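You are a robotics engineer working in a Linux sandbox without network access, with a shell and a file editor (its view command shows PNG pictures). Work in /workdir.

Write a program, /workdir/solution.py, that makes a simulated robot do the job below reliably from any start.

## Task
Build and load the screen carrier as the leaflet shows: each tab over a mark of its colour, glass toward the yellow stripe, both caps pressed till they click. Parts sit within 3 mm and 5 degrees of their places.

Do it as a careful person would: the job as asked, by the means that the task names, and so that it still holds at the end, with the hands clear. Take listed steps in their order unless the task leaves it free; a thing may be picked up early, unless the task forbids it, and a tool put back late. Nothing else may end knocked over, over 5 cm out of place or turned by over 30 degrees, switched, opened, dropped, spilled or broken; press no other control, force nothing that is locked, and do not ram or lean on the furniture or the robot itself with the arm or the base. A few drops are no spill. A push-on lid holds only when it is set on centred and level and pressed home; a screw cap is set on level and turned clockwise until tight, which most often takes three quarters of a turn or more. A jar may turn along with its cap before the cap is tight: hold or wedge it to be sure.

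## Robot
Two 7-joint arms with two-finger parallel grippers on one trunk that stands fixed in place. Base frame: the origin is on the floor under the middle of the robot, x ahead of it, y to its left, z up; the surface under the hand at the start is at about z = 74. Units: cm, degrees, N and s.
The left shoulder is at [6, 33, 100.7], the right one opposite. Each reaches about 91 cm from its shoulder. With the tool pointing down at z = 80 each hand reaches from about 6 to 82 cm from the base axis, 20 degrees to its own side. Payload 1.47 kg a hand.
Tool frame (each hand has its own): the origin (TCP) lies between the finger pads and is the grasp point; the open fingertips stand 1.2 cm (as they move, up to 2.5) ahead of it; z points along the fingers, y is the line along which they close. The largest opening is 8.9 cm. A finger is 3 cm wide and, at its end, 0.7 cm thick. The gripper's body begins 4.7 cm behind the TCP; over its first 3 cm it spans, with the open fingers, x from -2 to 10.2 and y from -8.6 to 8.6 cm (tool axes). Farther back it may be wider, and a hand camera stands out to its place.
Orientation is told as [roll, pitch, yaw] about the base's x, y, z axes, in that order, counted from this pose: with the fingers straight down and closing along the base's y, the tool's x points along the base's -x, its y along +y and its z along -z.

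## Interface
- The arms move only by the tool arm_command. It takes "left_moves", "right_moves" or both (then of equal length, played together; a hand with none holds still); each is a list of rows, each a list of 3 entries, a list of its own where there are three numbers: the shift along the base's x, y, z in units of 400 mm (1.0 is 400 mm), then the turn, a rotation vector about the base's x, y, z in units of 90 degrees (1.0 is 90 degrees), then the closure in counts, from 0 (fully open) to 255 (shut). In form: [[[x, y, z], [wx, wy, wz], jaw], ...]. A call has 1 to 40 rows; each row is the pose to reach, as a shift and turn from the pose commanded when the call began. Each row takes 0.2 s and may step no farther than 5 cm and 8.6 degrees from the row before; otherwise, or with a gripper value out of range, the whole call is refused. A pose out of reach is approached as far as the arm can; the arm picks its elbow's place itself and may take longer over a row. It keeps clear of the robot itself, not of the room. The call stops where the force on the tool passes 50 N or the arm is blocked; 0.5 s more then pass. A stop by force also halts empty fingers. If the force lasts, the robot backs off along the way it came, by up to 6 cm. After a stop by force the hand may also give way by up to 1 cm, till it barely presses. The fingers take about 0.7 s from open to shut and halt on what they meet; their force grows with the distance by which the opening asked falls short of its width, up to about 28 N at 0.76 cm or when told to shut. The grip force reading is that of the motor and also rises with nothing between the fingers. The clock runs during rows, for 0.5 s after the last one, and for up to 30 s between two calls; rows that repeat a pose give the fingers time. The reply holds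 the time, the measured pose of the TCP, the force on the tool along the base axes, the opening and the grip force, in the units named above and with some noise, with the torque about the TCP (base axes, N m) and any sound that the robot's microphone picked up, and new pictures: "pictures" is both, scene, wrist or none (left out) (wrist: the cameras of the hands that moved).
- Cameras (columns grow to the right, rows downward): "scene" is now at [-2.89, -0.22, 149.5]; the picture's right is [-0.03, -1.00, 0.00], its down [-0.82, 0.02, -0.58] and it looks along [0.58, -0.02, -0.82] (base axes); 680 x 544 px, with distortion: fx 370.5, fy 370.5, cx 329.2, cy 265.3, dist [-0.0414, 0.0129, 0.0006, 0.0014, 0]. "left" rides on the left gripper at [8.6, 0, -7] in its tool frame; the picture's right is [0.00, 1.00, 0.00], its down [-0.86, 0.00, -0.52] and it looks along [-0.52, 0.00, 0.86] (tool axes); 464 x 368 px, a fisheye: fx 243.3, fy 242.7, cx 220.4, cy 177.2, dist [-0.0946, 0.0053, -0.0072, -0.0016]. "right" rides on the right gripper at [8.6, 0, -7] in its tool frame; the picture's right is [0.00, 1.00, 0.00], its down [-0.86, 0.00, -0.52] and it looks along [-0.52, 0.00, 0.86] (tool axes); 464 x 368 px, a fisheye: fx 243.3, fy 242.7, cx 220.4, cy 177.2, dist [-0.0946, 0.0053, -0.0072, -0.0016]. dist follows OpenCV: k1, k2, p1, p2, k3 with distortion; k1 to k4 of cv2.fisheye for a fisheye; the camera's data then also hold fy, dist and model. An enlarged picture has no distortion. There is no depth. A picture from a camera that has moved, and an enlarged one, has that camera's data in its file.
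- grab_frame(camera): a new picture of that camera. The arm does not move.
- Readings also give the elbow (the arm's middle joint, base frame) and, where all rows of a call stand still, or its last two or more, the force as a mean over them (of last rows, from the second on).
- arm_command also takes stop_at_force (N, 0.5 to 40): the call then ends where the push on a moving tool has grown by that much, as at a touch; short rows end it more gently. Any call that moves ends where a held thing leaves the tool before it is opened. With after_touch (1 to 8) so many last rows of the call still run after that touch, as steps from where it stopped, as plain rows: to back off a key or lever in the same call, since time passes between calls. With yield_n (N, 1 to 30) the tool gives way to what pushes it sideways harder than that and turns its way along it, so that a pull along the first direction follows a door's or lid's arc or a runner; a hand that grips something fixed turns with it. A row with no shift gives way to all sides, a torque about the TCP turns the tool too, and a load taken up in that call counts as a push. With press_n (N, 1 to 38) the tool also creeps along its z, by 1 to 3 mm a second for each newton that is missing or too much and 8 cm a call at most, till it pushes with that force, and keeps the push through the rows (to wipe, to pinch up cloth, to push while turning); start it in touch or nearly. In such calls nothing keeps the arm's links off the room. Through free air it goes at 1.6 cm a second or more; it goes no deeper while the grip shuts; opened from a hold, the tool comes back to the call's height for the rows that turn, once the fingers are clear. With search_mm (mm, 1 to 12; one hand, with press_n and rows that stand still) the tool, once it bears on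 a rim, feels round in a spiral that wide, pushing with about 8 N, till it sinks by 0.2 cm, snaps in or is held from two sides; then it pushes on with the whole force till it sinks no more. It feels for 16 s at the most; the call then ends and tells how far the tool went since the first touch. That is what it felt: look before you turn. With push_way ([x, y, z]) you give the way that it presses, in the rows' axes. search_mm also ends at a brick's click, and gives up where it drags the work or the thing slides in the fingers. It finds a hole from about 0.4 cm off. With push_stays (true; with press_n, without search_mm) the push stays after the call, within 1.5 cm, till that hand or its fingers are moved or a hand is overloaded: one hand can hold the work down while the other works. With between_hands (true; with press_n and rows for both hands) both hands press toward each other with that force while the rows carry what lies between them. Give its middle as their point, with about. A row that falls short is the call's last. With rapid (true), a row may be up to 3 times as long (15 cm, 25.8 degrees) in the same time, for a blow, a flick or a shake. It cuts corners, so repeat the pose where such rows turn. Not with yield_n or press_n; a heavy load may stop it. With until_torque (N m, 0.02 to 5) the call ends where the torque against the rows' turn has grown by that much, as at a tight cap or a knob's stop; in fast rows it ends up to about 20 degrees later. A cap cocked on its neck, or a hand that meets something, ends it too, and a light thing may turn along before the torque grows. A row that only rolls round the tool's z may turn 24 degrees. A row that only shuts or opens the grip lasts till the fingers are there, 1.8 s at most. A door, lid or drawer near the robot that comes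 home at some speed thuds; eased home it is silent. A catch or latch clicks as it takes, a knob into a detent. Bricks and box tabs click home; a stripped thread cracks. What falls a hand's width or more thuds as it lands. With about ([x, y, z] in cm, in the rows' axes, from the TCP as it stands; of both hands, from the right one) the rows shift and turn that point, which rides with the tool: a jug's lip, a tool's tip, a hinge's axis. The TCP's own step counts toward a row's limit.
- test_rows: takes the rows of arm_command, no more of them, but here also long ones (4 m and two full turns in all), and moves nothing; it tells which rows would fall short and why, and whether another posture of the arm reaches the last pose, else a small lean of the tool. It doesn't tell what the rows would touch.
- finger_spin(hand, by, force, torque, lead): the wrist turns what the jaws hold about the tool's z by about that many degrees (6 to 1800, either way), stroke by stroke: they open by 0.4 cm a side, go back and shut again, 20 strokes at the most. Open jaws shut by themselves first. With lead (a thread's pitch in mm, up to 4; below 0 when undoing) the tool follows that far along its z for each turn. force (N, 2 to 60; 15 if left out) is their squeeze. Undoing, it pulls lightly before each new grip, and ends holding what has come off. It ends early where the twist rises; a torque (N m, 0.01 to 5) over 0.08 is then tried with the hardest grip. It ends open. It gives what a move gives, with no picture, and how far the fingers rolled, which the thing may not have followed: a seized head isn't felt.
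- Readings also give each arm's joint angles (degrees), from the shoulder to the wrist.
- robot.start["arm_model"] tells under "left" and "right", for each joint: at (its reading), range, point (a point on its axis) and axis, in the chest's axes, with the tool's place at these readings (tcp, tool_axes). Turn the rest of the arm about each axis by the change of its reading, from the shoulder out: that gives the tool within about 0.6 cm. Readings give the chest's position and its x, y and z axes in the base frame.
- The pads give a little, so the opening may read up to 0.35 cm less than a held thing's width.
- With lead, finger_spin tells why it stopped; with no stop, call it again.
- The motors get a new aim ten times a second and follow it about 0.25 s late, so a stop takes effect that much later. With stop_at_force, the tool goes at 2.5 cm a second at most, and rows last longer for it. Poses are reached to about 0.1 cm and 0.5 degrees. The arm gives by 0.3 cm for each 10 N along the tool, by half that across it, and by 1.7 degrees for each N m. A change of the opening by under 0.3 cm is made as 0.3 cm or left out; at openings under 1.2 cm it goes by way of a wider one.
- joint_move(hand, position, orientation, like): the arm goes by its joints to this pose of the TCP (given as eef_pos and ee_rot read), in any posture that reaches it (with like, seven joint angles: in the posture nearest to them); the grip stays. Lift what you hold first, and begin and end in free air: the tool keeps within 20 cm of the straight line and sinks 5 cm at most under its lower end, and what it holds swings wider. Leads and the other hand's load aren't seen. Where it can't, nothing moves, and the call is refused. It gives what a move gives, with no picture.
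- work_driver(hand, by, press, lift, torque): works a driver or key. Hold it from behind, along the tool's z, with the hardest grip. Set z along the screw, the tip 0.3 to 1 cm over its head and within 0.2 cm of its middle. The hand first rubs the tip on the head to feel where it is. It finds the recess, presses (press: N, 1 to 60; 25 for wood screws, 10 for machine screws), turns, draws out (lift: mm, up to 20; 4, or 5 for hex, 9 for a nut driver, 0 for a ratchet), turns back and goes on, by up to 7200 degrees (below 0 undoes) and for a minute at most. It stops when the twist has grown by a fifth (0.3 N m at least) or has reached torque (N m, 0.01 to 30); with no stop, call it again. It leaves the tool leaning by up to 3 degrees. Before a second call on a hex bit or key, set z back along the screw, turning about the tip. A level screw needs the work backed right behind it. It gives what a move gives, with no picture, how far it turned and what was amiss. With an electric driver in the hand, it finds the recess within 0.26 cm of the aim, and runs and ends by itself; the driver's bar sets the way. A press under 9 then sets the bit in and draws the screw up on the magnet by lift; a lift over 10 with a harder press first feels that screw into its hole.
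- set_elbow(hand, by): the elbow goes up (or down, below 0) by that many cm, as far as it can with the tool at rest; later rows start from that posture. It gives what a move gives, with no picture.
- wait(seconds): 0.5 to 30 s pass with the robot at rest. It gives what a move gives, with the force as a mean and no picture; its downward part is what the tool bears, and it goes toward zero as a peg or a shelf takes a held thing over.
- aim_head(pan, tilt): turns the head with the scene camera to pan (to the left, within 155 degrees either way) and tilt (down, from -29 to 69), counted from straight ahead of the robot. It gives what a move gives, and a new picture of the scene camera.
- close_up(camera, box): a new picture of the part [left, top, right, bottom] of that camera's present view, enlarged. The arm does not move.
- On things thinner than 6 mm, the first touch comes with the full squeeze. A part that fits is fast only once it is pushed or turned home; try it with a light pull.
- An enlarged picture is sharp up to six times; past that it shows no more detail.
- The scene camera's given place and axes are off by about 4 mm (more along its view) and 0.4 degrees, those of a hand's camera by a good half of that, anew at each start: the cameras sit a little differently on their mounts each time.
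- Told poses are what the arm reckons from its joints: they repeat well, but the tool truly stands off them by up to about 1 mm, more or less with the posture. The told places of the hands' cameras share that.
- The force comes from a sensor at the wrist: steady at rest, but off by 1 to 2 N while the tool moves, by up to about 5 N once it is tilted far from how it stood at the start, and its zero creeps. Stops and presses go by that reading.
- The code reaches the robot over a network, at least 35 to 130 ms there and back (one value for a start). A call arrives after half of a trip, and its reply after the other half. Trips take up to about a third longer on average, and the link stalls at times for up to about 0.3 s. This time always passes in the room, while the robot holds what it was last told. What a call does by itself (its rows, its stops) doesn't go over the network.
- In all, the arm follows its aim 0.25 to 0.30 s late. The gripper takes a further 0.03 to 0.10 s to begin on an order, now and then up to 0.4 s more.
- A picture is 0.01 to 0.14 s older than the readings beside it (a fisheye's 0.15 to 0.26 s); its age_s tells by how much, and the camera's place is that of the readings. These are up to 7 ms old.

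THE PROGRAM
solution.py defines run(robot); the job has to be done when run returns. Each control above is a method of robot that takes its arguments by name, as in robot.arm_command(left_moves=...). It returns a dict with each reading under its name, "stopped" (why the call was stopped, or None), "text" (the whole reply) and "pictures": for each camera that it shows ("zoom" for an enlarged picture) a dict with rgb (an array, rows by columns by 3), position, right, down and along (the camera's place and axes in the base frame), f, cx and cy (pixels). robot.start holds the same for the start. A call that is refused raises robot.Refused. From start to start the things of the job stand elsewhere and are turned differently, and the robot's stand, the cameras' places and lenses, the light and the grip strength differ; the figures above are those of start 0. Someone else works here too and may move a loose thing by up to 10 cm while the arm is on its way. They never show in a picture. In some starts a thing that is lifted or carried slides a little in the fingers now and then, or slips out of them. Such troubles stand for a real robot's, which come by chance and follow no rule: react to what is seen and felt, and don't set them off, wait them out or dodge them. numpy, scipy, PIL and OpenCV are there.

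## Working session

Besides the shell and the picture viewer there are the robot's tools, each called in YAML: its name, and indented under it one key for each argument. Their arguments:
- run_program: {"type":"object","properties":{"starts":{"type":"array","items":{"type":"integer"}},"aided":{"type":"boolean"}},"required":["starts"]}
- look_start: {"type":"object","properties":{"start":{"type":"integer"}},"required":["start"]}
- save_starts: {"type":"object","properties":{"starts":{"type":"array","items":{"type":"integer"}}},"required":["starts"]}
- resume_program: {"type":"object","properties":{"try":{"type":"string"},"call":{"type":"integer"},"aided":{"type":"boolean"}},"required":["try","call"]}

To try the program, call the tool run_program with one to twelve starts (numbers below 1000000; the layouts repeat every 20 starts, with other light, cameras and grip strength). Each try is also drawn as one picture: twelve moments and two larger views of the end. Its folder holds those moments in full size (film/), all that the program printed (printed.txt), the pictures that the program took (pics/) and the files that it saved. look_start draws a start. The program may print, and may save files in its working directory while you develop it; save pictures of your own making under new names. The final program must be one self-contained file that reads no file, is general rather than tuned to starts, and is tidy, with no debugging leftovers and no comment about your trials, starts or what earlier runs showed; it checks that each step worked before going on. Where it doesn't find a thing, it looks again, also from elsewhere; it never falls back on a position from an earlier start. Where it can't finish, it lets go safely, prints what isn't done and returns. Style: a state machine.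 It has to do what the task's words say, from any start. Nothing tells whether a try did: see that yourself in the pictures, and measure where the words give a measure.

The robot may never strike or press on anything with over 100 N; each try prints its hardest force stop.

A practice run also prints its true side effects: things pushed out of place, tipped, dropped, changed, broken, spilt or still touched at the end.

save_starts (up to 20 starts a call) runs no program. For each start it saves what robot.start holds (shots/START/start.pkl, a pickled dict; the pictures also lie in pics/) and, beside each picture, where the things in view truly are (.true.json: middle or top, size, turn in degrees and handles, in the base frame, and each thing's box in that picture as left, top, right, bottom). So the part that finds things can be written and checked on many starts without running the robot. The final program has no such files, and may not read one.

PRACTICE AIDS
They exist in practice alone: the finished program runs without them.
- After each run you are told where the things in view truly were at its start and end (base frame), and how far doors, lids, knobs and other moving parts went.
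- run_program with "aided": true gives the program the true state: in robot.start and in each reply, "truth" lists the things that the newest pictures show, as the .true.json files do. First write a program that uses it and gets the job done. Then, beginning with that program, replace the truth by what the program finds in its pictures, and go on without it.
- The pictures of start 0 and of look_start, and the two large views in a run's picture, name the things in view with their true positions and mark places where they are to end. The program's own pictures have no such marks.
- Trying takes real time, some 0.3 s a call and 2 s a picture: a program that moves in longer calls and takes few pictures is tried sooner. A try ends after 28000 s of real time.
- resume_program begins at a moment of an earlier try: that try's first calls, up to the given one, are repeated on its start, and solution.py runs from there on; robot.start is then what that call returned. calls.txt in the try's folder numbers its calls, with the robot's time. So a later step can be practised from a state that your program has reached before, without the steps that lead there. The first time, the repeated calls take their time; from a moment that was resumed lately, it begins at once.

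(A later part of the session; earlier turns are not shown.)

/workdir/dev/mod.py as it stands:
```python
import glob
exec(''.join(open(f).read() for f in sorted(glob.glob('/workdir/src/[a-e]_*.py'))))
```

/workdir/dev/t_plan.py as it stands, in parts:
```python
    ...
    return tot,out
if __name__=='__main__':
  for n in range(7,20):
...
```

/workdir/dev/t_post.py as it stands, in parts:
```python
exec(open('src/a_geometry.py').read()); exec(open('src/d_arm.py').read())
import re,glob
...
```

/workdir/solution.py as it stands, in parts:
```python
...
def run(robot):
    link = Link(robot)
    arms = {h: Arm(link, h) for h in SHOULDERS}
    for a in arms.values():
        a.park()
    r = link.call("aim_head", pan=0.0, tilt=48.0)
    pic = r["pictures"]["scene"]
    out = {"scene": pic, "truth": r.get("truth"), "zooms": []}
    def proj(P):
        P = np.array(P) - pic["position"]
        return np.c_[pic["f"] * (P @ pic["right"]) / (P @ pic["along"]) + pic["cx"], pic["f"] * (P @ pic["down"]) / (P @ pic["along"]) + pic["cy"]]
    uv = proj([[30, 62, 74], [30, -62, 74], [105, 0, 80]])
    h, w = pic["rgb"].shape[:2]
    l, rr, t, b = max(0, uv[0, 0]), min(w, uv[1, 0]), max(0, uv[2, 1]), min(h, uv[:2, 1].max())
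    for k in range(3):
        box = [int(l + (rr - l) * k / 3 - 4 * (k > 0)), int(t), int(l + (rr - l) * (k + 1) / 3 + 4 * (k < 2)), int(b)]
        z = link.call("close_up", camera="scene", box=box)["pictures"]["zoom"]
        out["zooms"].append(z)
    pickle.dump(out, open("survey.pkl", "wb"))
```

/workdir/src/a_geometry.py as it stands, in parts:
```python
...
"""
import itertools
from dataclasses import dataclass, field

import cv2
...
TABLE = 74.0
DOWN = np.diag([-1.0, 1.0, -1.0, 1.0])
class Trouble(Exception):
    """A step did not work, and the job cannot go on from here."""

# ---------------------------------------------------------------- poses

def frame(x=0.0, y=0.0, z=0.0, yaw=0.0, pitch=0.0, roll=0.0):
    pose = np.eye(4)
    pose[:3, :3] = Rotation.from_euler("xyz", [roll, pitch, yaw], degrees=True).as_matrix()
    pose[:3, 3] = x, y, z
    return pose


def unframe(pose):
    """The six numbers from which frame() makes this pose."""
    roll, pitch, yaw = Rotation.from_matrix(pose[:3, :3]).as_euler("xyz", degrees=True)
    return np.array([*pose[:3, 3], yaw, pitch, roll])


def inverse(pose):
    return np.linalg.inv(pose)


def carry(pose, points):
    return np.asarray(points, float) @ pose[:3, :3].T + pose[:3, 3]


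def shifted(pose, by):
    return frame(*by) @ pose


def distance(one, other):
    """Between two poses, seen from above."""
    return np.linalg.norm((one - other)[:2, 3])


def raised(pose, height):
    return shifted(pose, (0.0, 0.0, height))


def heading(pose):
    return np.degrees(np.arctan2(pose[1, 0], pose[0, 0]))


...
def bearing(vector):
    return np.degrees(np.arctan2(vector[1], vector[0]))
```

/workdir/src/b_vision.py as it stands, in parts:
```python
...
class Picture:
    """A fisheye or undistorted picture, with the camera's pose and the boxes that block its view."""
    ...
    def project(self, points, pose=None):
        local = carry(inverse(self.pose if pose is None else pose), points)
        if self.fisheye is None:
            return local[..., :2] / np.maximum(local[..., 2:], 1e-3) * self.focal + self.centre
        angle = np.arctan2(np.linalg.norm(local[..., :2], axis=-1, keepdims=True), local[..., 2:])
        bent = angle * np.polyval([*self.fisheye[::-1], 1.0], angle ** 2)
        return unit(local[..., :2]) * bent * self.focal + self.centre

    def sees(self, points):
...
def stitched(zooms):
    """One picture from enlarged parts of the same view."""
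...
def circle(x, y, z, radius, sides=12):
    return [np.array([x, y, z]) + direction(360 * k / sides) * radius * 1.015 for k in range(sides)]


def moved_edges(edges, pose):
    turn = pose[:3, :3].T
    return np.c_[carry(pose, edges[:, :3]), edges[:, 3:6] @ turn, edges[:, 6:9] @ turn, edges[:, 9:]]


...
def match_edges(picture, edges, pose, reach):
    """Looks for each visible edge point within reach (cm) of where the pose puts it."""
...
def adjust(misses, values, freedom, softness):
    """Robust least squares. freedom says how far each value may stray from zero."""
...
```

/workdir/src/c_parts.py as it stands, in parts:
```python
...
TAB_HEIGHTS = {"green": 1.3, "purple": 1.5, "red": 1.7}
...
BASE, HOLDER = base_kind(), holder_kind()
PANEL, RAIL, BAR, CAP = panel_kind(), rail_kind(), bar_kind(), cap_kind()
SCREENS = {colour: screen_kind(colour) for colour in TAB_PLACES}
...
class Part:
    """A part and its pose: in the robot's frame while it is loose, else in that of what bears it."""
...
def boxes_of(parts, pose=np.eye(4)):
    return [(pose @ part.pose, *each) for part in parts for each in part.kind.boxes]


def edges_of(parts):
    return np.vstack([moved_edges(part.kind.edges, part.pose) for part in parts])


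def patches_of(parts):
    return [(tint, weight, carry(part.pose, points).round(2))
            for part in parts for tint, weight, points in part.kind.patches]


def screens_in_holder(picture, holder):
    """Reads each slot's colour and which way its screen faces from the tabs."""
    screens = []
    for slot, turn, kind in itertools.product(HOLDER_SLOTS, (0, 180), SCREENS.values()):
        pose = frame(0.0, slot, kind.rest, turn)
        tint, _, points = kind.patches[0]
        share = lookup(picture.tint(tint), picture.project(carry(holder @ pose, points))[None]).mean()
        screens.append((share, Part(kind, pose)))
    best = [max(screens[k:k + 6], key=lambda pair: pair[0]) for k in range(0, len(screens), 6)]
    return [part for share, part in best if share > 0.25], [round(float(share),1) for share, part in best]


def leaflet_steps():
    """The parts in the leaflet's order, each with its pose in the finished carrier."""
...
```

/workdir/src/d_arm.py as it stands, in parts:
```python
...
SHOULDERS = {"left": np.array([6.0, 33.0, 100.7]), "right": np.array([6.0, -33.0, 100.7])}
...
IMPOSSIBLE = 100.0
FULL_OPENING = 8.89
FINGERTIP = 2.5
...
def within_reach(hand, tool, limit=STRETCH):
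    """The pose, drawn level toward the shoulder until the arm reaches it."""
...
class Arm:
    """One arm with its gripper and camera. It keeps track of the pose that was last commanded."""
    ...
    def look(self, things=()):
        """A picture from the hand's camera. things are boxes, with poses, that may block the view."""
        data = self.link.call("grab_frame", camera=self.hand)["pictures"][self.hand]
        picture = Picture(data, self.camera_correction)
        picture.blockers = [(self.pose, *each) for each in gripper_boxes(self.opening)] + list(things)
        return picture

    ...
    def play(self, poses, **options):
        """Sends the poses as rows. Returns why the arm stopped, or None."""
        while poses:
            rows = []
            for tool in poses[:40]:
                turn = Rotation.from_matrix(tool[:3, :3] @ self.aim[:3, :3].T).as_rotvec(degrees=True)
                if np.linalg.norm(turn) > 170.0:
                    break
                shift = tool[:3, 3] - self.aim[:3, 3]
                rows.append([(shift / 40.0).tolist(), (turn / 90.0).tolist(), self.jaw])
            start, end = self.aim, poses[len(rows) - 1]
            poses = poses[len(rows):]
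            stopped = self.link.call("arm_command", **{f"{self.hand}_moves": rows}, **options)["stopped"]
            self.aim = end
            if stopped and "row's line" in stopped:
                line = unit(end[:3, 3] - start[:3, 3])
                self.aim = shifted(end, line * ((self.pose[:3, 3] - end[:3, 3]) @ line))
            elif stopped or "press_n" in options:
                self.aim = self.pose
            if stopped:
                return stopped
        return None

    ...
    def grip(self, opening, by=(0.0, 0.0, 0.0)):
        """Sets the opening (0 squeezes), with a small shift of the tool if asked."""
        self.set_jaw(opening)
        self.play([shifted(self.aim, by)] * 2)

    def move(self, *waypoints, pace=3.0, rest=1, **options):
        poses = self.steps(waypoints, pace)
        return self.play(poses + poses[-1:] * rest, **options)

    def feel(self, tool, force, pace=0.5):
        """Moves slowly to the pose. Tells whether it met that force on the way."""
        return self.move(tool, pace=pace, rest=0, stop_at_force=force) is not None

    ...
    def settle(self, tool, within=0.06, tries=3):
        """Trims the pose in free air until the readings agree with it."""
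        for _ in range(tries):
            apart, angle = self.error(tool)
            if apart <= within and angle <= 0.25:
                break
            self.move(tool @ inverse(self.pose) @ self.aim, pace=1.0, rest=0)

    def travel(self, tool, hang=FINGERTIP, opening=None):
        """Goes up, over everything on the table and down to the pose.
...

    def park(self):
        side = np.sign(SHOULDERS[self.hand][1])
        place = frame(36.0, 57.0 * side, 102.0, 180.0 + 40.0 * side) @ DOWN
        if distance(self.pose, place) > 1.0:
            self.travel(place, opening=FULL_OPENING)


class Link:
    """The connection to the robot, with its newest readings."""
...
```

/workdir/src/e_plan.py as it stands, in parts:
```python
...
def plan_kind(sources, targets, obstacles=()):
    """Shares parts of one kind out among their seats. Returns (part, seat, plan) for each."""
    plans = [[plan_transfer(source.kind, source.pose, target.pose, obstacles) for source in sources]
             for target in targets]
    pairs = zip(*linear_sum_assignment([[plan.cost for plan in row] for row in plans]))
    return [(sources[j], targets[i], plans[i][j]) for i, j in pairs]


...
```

```bash
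cd /workdir && python - <<'E'
import re
s=open('src/c_parts.py').read()
s=s.replace(", [round(float(share),1) for share, part in best]","")
open('src/c_parts.py','w').write(s)
s=open('src/d_arm.py').read()
s=s.replace("""            self.travel(place, opening=FULL_OPENING)""","""            self.travel(place, hang)""").replace("def park(self):","def park(self, hang=FINGERTIP):")
s=s.replace("""            if stopped:
                return stopped
        return None""","""            if stopped and "left the tool" in stopped:
                raise Dropped
            if stopped:
                return stopped
        return None""")
open('src/d_arm.py','w').write(s)
s=open('src/a_geometry.py').read()
s=s.replace('''

# ---------------------------------------------------------------- poses''','''

class Dropped(Exception):
    """The part has left the fingers."""


# ---------------------------------------------------------------- poses''')
s=s.replace('''def heading(pose):''','''def levelled(pose, height):
    return frame(*pose[:2, 3], height, heading(pose))


def heading(pose):''')
s=s.replace("import itertools\n","import itertools\nfrom collections import Counter\n")
open('src/a_geometry.py','w').write(s)
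E
cat > src/f_job.py <<'E'
# ---------------------------------------------------------------- the job

VIEW_HEIGHT = TABLE + 15.2
LEVEL = (0.5, 0.5, 0.0, 3.0, 0.0, 0.0)


class Job:
    """The state machine. Each state is a method that returns the state to go on with."""

    def __init__(self, robot):
        self.link = Link(robot)
        self.arms = {hand: Arm(self.link, hand) for hand in SHOULDERS}
        self.todo, self.built, self.loose = leaflet_steps(), [], []
        self.base = self.holder = None
        self.scene_correction = np.eye(4)
        self.arm = self.part = self.seat = self.plan = self.held = None
        self.failures = Counter()

    def run(self):
        state = self.find_base
        while state:
            try:
                state = state()
            except Trouble as trouble:
                print("Not done:", trouble)
                return

    def again(self, state, reason, limit=4):
        """Goes back to a state, unless the same thing has gone wrong too often."""
        self.failures[reason] += 1
        if self.failures[reason] > limit:
            raise Trouble(reason)
        return state

    def use(self, hand):
        for arm in self.arms.values():
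            if arm.hand != hand:
                arm.park()
        self.arm = self.arms[hand]

    # ------------------------------------------------------------ looking over the table

    def overview(self, pan=0.0):
        for arm in self.arms.values():
            arm.park()
        view = Picture(self.link.call("aim_head", pan=pan, tilt=48.0)["pictures"]["scene"])
        corners = view.project([(30, 62, TABLE), (30, -62, TABLE), (105, 0, TABLE + 6)])
        (left, top), (right, bottom) = np.clip([corners.min(0), corners.max(0)], 0, view.rgb.shape[1::-1])
        cuts = np.linspace(left + 4, right - 4, 4)
        picture = stitched([self.link.call("close_up", camera="scene",
                                           box=[int(start - 4), int(top), int(end + 4), int(bottom)])["pictures"]["zoom"]
                            for start, end in zip(cuts, cuts[1:])])
        picture.pose = picture.pose @ self.scene_correction
        return picture

    def find_base(self):
        self.scene = self.overview()
        found = search(self.scene, BASE.patches, (62, 0, TABLE), (30, 40), np.arange(0, 360, 3), 0.4)
        if not found:
            return self.again(self.find_base, "the base is not to be seen")
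        self.base = self.base_in_scene = fit(self.scene, BASE.edges, found[0][1], LEVEL, 0.8).pose
        return self.calibrate

    def calibrate(self):
        """Each hand sees the base from three sides, which tells how its camera sits."""
        for hand in self.arms:
            self.use(hand)
            sights = []
            for roll in (90, 180, 270):
                yaw = bearing(self.base[:3, 3] - SHOULDERS[hand]) + roll
                tool = frame(*self.base[:2, 3], VIEW_HEIGHT, yaw) @ frame(x=3.0) @ DOWN
                self.arm.travel(within_reach(hand, tool, 63.0), opening=FULL_OPENING)
                picture = self.arm.look()
                found = search(picture, BASE.patches, self.base[:3, 3], 3.0,
                               heading(self.base) + np.arange(-4, 5), 0.2)
                sight = found and fit(picture, BASE.edges, found[0][1], (0.5, 0.5, 0.3, 2.0, 0.5, 0.5))
                if not sight or sight.support < 0.5:
                    return self.again(self.find_base, "the hands do not see the base")
                self.base = levelled(sight.pose, TABLE)
                sights.append(sight.matches)

            def misses(values):
                return np.concatenate([each.misses(self.base @ frame(*values[6:]), each.picture.pose @ frame(*values[:6]))
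                                       for each in sights])

            values = np.zeros(12)
            for softness in (5.0, 0.8):
                values = adjust(misses, values, (0.3, 0.3, 0.3, 0.35, 0.35, 0.35, *LEVEL), softness)
            if np.median(np.abs(misses(values))) > 1.0:
                return self.again(self.find_base, "the views of the base do not agree")
            self.base = self.base @ frame(*values[6:])
            self.arm.camera_correction = self.arm.camera_correction @ frame(*values[:6])
        corrected = self.base @ inverse(self.base_in_scene) @ self.scene.pose
        self.scene_correction = inverse(self.scene.pose) @ corrected
        self.scene.pose = corrected
        self.take_stock(self.scene)
        return self.choose

    def take_stock(self, picture):
        """Looks for those loose parts whose places aren't known."""
        def missing(*kinds):
            return sum(step.kind in kinds for step in self.todo) - sum(part.kind in kinds for part in self.loose)

        if missing(*SCREENS.values()):
            for _, pose in search(picture, HOLDER.patches, (62, 0, TABLE), (35, 55), np.arange(0, 180, 2),
                                  0.3, 4, (8, 8), 0.1):
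                if distance(pose, self.base) > 16:
                    self.holder = pose
                    self.loose += [Part(part.kind, pose @ part.pose) for part in screens_in_holder(picture, pose)]
                    break
        for kind in (PANEL, RAIL, BAR, CAP):
            if missing(kind):
                for _, pose in search(picture, kind.patches, (62, 0, TABLE + kind.rest), (38, 68),
                                      np.arange(0, 360 / len(kind.turns), 2)[:1 if kind is CAP else None],
                                      0.2 if kind is CAP else 0.3, 6, (kind.size[0], 2.5), 0.55):
                    taken = [self.base, *(part.pose for part in self.loose if part.kind is kind)]
                    if missing(kind) and distance(pose, self.base) > 11 and all(distance(pose, each) > 2 for each in taken):
                        self.loose.append(Part(kind, pose))

    def survey(self):
        self.take_stock(self.overview())
        return self.choose

    # ------------------------------------------------------------ taking a part

    def choose(self):
        if not self.todo:
            return self.finish
        kind = self.todo[0].kind
        seats = [step for step in self.todo if step.kind is kind]
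        parts = [part for part in self.loose if part.kind is kind]
        if len(parts) < len(seats):
            return self.again(self.survey, f"a {kind.name} is not to be seen")
        obstacles = self.obstacles() if kind in (BAR, CAP) else ()
        self.part, _, self.plan = plan_kind(parts, [Part(kind, self.base @ step.pose) for step in seats], obstacles)[0]
        self.seat = self.todo[0]
        if self.plan.cost >= IMPOSSIBLE:
            raise Trouble(f"a {kind.name} is out of reach")
        self.use(self.plan.hand)
        return self.find_screen if kind in SCREENS.values() else self.find_part

    def obstacles(self):
        return boxes_of([Part(BASE, np.eye(4)), *self.built], self.base) + boxes_of([Part(HOLDER, self.holder)])

    def view_from(self, tool):
        return within_reach(self.arm.hand, raised(tool, max(0.0, VIEW_HEIGHT - tool[2, 3])))

    def find_part(self):
        part, kind = self.part, self.part.kind
        self.arm.travel(self.view_from(part.pose @ self.plan.grip), opening=FULL_OPENING)
        picture = self.arm.look()
        turns = [0.0] if kind is CAP else np.arange(-6, 7)
        found = search(picture, kind.patches, part.pose[:3, 3], 1.8, heading(part.pose) + np.array(turns), 0.1)
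        sight = found and fit(picture, kind.edges, found[0][1], (0.5, 0.5, 0, 0 if kind is CAP else 2, 0, 0), 0.3)
        if not sight or sight.support < 0.5:
            self.loose.remove(part)
            return self.again(self.survey, f"the {kind.name} is not where it was seen")
        part.pose, self.lean = sight.pose, np.zeros(3)
        return self.grasp

    def find_screen(self):
        part, kind = self.part, self.part.kind
        tool = part.pose @ self.plan.grip
        aside = tool[:3, 1] * np.sign(tool[:3, 1] @ (SHOULDERS[self.arm.hand] - tool[:3, 3]))
        self.arm.travel(self.view_from(shifted(tool, 6 * aside - 3 * tool[:3, 0])), opening=kind.openings[0])
        screens = [each for each in self.loose if each.kind in SCREENS.values()]
        stock = [Part(each.kind, inverse(self.holder) @ each.pose) for each in screens]
        picture = self.arm.look()
        found = search(picture, patches_of(stock), self.holder[:3, 3], 1.4,
                       heading(self.holder) + np.arange(-3, 4) * (len(stock) > 3), 0.1)
        if not found:
            raise Trouble("holder")
        picture.blockers += boxes_of(stock, found[0][1])
        holder = fit(picture, edges_of([Part(HOLDER, np.eye(4)), *stock]), found[0][1], LEVEL, 0.5)
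        self.holder = holder.pose
        for screen, slot in zip(screens, stock):
            screen.pose = self.holder @ slot.pose
        picture.blockers = picture.blockers[:-2 * len(stock)]
        tab = fit(picture, kind.edges, part.pose, (0.3, 0.6, 0, 0, 0, 0), 0.6)
        if tab.support < 0.5:
            return self.again(self.find_screen, "the tab is not seen")
        along, across, _ = (inverse(part.pose) @ tab.pose)[:3, 3]
        part.pose, self.lean = part.pose @ frame(x=along), 0.85 * across * part.pose[:3, 1]
        return self.grasp

    def grasp(self):
        arm, kind = self.arm, self.part.kind
        tool = self.part.pose @ self.plan.grip
        above = within_reach(arm.hand, raised(shifted(tool, self.lean), kind.depth + 1.0))
        arm.grip(kind.openings[0])
        arm.travel(above)
        arm.settle(above)
        blocked = arm.feel(shifted(arm.aim, tool[:3, 3] + self.lean - above[:3, 3]), 6.0)
        if not blocked:
            arm.grip(0.0, by=-self.lean)
        if blocked or abs(arm.opening - kind.size[1] + 0.04) > 0.2:
            arm.grip(kind.openings[0])
            arm.move(above)
            return self.again(self.choose, f"the fingers miss the {kind.name}")
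        x, _, z, _, pitch, _ = unframe(inverse(arm.pose) @ tool)
        self.held = frame(x, 0.0, z, pitch=pitch) @ inverse(self.plan.seat_grip)
        self.loose.remove(self.part)
        arm.move(within_reach(arm.hand, raised(arm.aim, 2.0)), pace=0.7, rest=0)
        return self.align

    # ------------------------------------------------------------ setting it in

    def hang(self):
        length, _, height = self.seat.kind.size
        corners = carry(self.arm.pose @ self.held, [(side * length / 2, 0, -height) for side in (-1, 1)])
        return max(FINGERTIP, self.arm.pose[2, 3] - corners[:, 2].min())

    def align(self):
        arm, kind = self.arm, self.seat.kind
        seat = self.base @ self.seat.pose
        view = raised(seat @ inverse(self.held), kind.entry + HOVER + 2.0 * (kind is CAP))
        if kind is BAR:
            view = shifted(view, 3.5 * view[:3, 1])
        arm.travel(within_reach(arm.hand, view), self.hang())
        picture = arm.look()
        load = fit(picture, kind.edges, arm.pose @ self.held, (0.3, 0.05, 0.3, 0.3, 2.0, 0.0), 0.3)
        if load.support > 0.5 and kind in (PANEL, BAR):
            self.held = inverse(arm.pose) @ load.pose
        picture.blockers += boxes_of([Part(kind, arm.pose @ self.held)]) + boxes_of(self.built, self.base)
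        sight = fit(picture, BASE.edges, self.base, LEVEL)
        if sight.support < 0.4:
            raise Trouble("base lost")
        self.base = sight.pose
        bearers = [part for part in self.built if part.kind is {PANEL: None, BAR: RAIL, CAP: BAR}.get(kind, PANEL)]
        bearing_pose = self.base
        if bearers:
            bearing_pose = fit(picture, edges_of(bearers), self.base, (0.2, 0.2, 0, 1.0, 0, 0), 0.3).pose
        self.target = bearing_pose @ self.seat.pose
        return self.insert

    def insert(self):
        arm, kind = self.arm, self.seat.kind
        above = raised(self.target @ inverse(self.held), kind.entry + HOVER)
        arm.move(above, pace=1.5)
        arm.settle(above)
        arm.feel(raised(arm.aim, -kind.entry - HOVER - 0.3), 7.0)
        self.short = (arm.pose @ self.held - self.target)[2, 3]
        if kind is CAP:
            return self.press
        if self.short > 0.4:
            arm.move(above, pace=1.0)
            return self.again(self.align, f"the {kind.name} does not go in")
        return self.release

    def press(self):
        arm = self.arm
        arm.feel(raised(arm.aim, -self.short - 1.5), 35.0)
        return self.release

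    def release(self):
        arm, kind = self.arm, self.seat.kind
        away = np.zeros(3)
        if kind in SCREENS.values() and abs(self.seat.pose[0, 3]) > 7:
            away = -0.2 * np.sign(self.seat.pose[0, 3]) * self.base[:3, 0]
        arm.aim = arm.pose
        arm.grip(kind.openings[1], by=away)
        arm.move(within_reach(arm.hand, raised(arm.aim, kind.depth + 1.0)), pace=1.0, rest=0)
        self.held = None
        return self.check

    def check(self):
        arm, kind = self.arm, self.seat.kind
        arm.travel(self.view_from(raised(arm.aim, 3.0)))
        arm.grip(FULL_OPENING)
        picture = arm.look()
        fit(picture, kind.edges, self.target, (0.3, 0.3, 0.2, 1.0, 1.0, 0.0), 0.3)
        self.todo.remove(self.seat)
        self.built.append(self.seat)
        self.failures.clear()
        return self.choose

    def finish(self):
        for arm in self.arms.values():
            arm.park()
        print("The carrier is built and loaded.")


def run(robot):
    Job(robot).run()
E
cat > dev/tail.py <<'E'


# ======================= development logging
import sys as _sys, time as _time, os as _os, pickle as _pickle
_LOG = open("log.txt", "w")
_S = {"n": 0, "pic": 0, "job": None, "truth": None, "k": 0}
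def L(*a):
    _LOG.write(" ".join(str(x) for x in a) + "\n"); _LOG.flush()
def F(v, n=2):
    return "[" + " ".join(f"{x:.{n}f}" for x in np.ravel(v)) + "]"
_call = Link.call
def call(self, control, **a):
    r = _call(self, control, **a)
    _S["n"] += 1
    if r.get("pictures"): _S["pic"] = _S["n"]
    hand = next((h for h in SHOULDERS if f"{h}_moves" in a), None)
    if hand:
        g = lambda k: r[f"{hand}_{k}"]
        extra = {k: v for k, v in a.items() if not k.endswith("_moves")}
        snd = [l for l in r["text"].split("\n") if any(w in l.lower() for w in ("sound", "click", "thud", "heard", "micro", "search", "felt"))]
        L(f"    #{_S['n']} t{r['time']:.0f} {hand[0]} n{len(a[hand+'_moves'])}", F(g("eef_pos")), F(g("ee_rot"), 1), "F", F(g("wrist_force"), 1), "M", F(g("moment")), "o", g("opening"), extra or "", (r["stopped"] or "")[:60], snd or "")
    elif control not in ("grab_frame", "close_up"):
        L(f"    #{_S['n']} {control}", a, r.get("stopped") or "")
    if r.get("pictures") and r.get("truth"):
        _S["truth"] = r["truth"]
        j = _S["job"]
        if j.held is not None and j.arm is not None:
            k = j.seat.kind; p = j.arm.pose @ j.held
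            t = truth_near(k, p)
            if t: L("      held truth: rel", F(t[0]), "yaw", f"{t[1]:.1f}", "tilt", t[2])
    return r
Link.call = call
_NAMES = {"base": ("carrier base", 90, -0.8), "side panel": ("ribbed", 270, 3.3), "cross rail": ("notched", 0, 0.7), "keeper bar": ("keeper", 90, 0.5), "cap": ("cap", 0, 0.85), "screen holder": ("screen holder", 0, -1.1)}
for _c, _h in TAB_HEIGHTS.items(): _NAMES[f"{_c} screen"] = (_c, 180, (7.4 - _h) / 2)
def truth_near(kind, pose):
    name, dyaw, dz = _NAMES[kind.name]
    c = carry(pose, (0, 0, -dz))
    T = [t for t in _S["truth"] or [] if name in t["name"]]
    if not T: return None
    t = min(T, key=lambda t: np.linalg.norm(t["centre"] - c))
    return pose[:3, :3].T @ (t["centre"] - c), (t["yaw"] + dyaw - heading(pose) + 90) % 180 - 90, t["tilt"]
_KINDS = [BASE, HOLDER, PANEL, RAIL, BAR, CAP, *SCREENS.values()]
_fit = fit
def fit(picture, edges, guess, freedom, reach=0.4, **kw):
    r = _fit(picture, edges, guess, freedom, reach, **kw)
    kind = next((k for k in _KINDS if k.edges is edges), None)
    t = kind and truth_near(kind, r.pose)
    _S["k"] += 1
    L(f"      fit{_S['k']} pic{_S['pic']} {kind.name if kind else 'group'} sup {r.support:.2f} of {r.matches.expected} moved", F(unframe(inverse(guess) @ r.pose)), "at", F(unframe(r.pose)[:4]), f"truth {F(t[0])} {t[1]:.1f} tilt {t[2]}" if t else "")
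    _pickle.dump(dict(pic=_S["pic"], cam=picture.pose, focal=picture.focal, centre=picture.centre, fisheye=picture.fisheye, blockers=list(picture.blockers), edges=edges, guess=guess, pose=r.pose, freedom=freedom, reach=reach, shape=picture.rgb.shape), _FITS); _FITS.flush()
    return r
_FITS = open("fits.pkl", "wb")
_search = search
def search(picture, patches, centre, *a, **kw):
    t0 = _time.process_time()
    r = _search(picture, patches, centre, *a, **kw)
    kind = next((k for k in _KINDS if k.patches is patches), None)
    L(f"      search pic{_S['pic']} {kind.name if kind else 'group'} {_time.process_time()-t0:.1f}s", *[f"{s:.2f}{F(unframe(p)[[0,1,3]],1)}" for s, p in r])
    return r
def _wrap_state(name):
    f = getattr(Job, name)
    def g(self):
        _S["job"] = self
        L(name, self.todo[0].kind.name if self.todo else "", f"step {len(self.built)}")
        r = f(self)
        if name == "choose" and self.plan is not None: L("      plan", self.plan.hand, f"{self.plan.cost:.1f}", F(unframe(self.plan.grip @ DOWN), 1), F(unframe(self.plan.seat_grip @ DOWN), 1))
        if name == "calibrate": L("      cameras", *[F(unframe(a.camera_correction)) for a in self.arms.values()], F(unframe(self.base)), truth_near(BASE, self.base))
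        if name == "insert": L("      short", f"{self.short:.2f}")
        return r
    setattr(Job, name, g)
import inspect as _inspect
for _n in STATES_DEV:
    if hasattr(Job, _n): _wrap_state(_n)
_again = Job.again
def again(self, state, reason, *a, **k):
    L("!! AGAIN", reason); print("again:", len(self.built), reason)
    return _again(self, state, reason, *a, **k)
Job.again = again
E
sed -i '1a STATES_DEV = "find_base calibrate survey choose find_part find_screen grasp align insert press release check finish slide_base slide_holder arrange recover give_up press_top lift inspect put_back".split()' dev/tail.py
cat > build.sh <<'E'
#!/bin/bash
cd /workdir
cat src/[a-z]_*.py > solution.py
[ "$1" = final ] || cat dev/tail.py >> solution.py
python -m py_compile solution.py && rm -rf __pycache__ && wc -l solution.py
E
chmod +x build.sh; ./build.sh
cat > dev/ov.py <<'E'
# overlay of logged fits: ov.py RUN k,k,k [scale] [cols]
import sys,glob,pickle; sys.path.insert(0,'/workdir/dev')
from mod import *
from PIL import Image
def rundir(r): return sorted(glob.glob(f'/workdir/runs/{r}*'))[0]
def fits(run):
    out=[None]; f=open(rundir(run)+'/fits.pkl','rb')
    while True:
        try: out.append(pickle.load(f))
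        except EOFError: return out
def picture(run,d):
    f=[f for f in glob.glob(f"{rundir(run)}/pics/{d['pic']:03d}_*.png")][0]
    p=Picture.__new__(Picture); p.rgb=np.array(Image.open(f).convert('RGB')).astype(np.float32)
    p.pose,p.focal,p.centre,p.fisheye,p.blockers,p.tints=d['cam'],d['focal'],d['centre'],d['fisheye'],d['blockers'],{}
    return p
def overlay(p,edges,pose,s=2,crop=True,label=''):
    im=cv2.resize(p.rgb.astype(np.uint8),None,fx=s,fy=s,interpolation=cv2.INTER_CUBIC)
    m=match_edges(p,edges,pose,0.04); pl=moved_edges(edges,pose)
    clean=(pl[:,12]==0)|(np.sum((pl[:,:3]-p.pose[:3,3])*pl[:,6:9],1)>0)
    P=pl[clean&p.sees(pl[:,:3]),:3]
    px=lambda uv:tuple(np.round((uv+.5)*s-.5).astype(int))
    for uv in p.project(P): cv2.circle(im,px(uv),1,(255,0,0),-1)
    if len(m.points):
        for uv,e in zip(p.project(carry(pose,m.points)),m.misses(pose)): cv2.circle(im,px(uv),1,(0,255,0) if abs(e)<1 else (255,255,0),-1)
    cv2.putText(im,label,(4,16),0,.6,(255,0,255),2)
    return im
def grid(ims,cols,f='/workdir/view/a.png'):
    h=max(i.shape[0] for i in ims); w=max(i.shape[1] for i in ims)
    ims=[np.pad(i,((0,h-i.shape[0]),(0,w-i.shape[1]),(0,0))) for i in ims]; ims+=[ims[0]*0]*(-len(ims)%cols)
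    Image.fromarray(np.vstack([np.hstack(ims[k:k+cols]) for k in range(0,len(ims),cols)])).save(f)
if __name__=='__main__':
    run=sys.argv[1]; Fs=fits(run); s=float(sys.argv[3]) if len(sys.argv)>3 else 2
    grid([overlay(picture(run,Fs[int(k)]),Fs[int(k)]['edges'],Fs[int(k)]['pose'],s,label=k) for k in sys.argv[2].split(',')],int(sys.argv[4]) if len(sys.argv)>4 else 2)
E
```

```text
1252 solution.py
```

run_program:
  starts: [0]
  aided: true

```text
start 0: the program ran to its end; ended at 176 s after 117 calls; force stops 0; side effects: carrier rail is still touched; picture: runs/013_start0/film.png
truly, at the start (base frame, cm): carrier base middle [49.6, -5.1, 74.8], turned -83.0 degrees; ribbed side panel middle [45.8, 22.2, 77.8], turned -87.0 degrees; notched cross rail middle [46.2, 15.0, 77.3], turned 3.0 degrees; ribbed side panel middle [46.0, 18.5, 77.8], turned -87.0 degrees; notched cross rail middle [46.4, 11.2, 77.3], turned 3.0 degrees; keeper bar middle [54.6, 35.8, 74.5], turned 98.0 degrees; green-tabbed screen middle [52.2, -28.6, 78.9], turned -91.0 degrees; green-tabbed screen middle [43.5, -28.5, 78.9], turned -91.0 degrees; green-tabbed screen middle [58.0, -28.7, 78.9], turned 89.0 degrees; purple-tabbed screen middle [40.6, -28.5, 79.0], turned -91.0 degrees; purple-tabbed screen middle [49.3, -28.6, 79.0], turned 89.0 degrees; red-tabbed screen middle [46.4, -28.5, 79.1], turned -91.0 degrees; red-tabbed screen middle [55.1, -28.6, 79.1], turned -91.0 degrees; locking cap middle [59.6, -42.6, 74.8], turned -136.0 degrees; locking cap middle [66.4, -28.7, 74.8], turned 134.0 degrees; slotted screen holder middle [49.3, -28.6, 75.1], turned -91.0 degrees
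truly, at the end (base frame, cm): carrier base middle [49.6, -5.1, 74.8], turned -83.0 degrees; ribbed side panel middle [50.5, -13.1, 77.9], turned 97.0 degrees; notched cross rail middle [58.9, -4.0, 84.8], turned 97.0 degrees; ribbed side panel middle [48.6, 2.9, 77.9], turned -83.0 degrees; notched cross rail middle [46.4, 11.2, 77.3], turned 3.0 degrees; keeper bar middle [54.6, 35.8, 74.5], turned 98.0 degrees; green-tabbed screen middle [52.2, -28.6, 78.9], turned -91.0 degrees; green-tabbed screen middle [43.5, -28.5, 78.9], turned -91.0 degrees; green-tabbed screen middle [58.0, -28.7, 78.9], turned 89.0 degrees; purple-tabbed screen middle [40.6, -28.5, 79.0], turned -91.0 degrees; purple-tabbed screen middle [49.3, -28.6, 79.0], turned 89.0 degrees; red-tabbed screen middle [46.4, -28.5, 79.1], turned -91.0 degrees; red-tabbed screen middle [55.1, -28.6, 79.1], turned -91.0 degrees; locking cap middle [59.6, -42.6, 74.8], turned -136.0 degrees; locking cap middle [66.4, -28.7, 74.8], turned 134.0 degrees; carrier leaflet middle [82.4, 6.0, 87.3], turned -86.0 degrees
again: 2 the cross rail does not go in
again: 2 the cross rail does not go in
again: 2 the cross rail does not go in
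again: 2 the cross rail does not go in
again: 2 the cross rail does not go in
Not done: the cross rail does not go in
```

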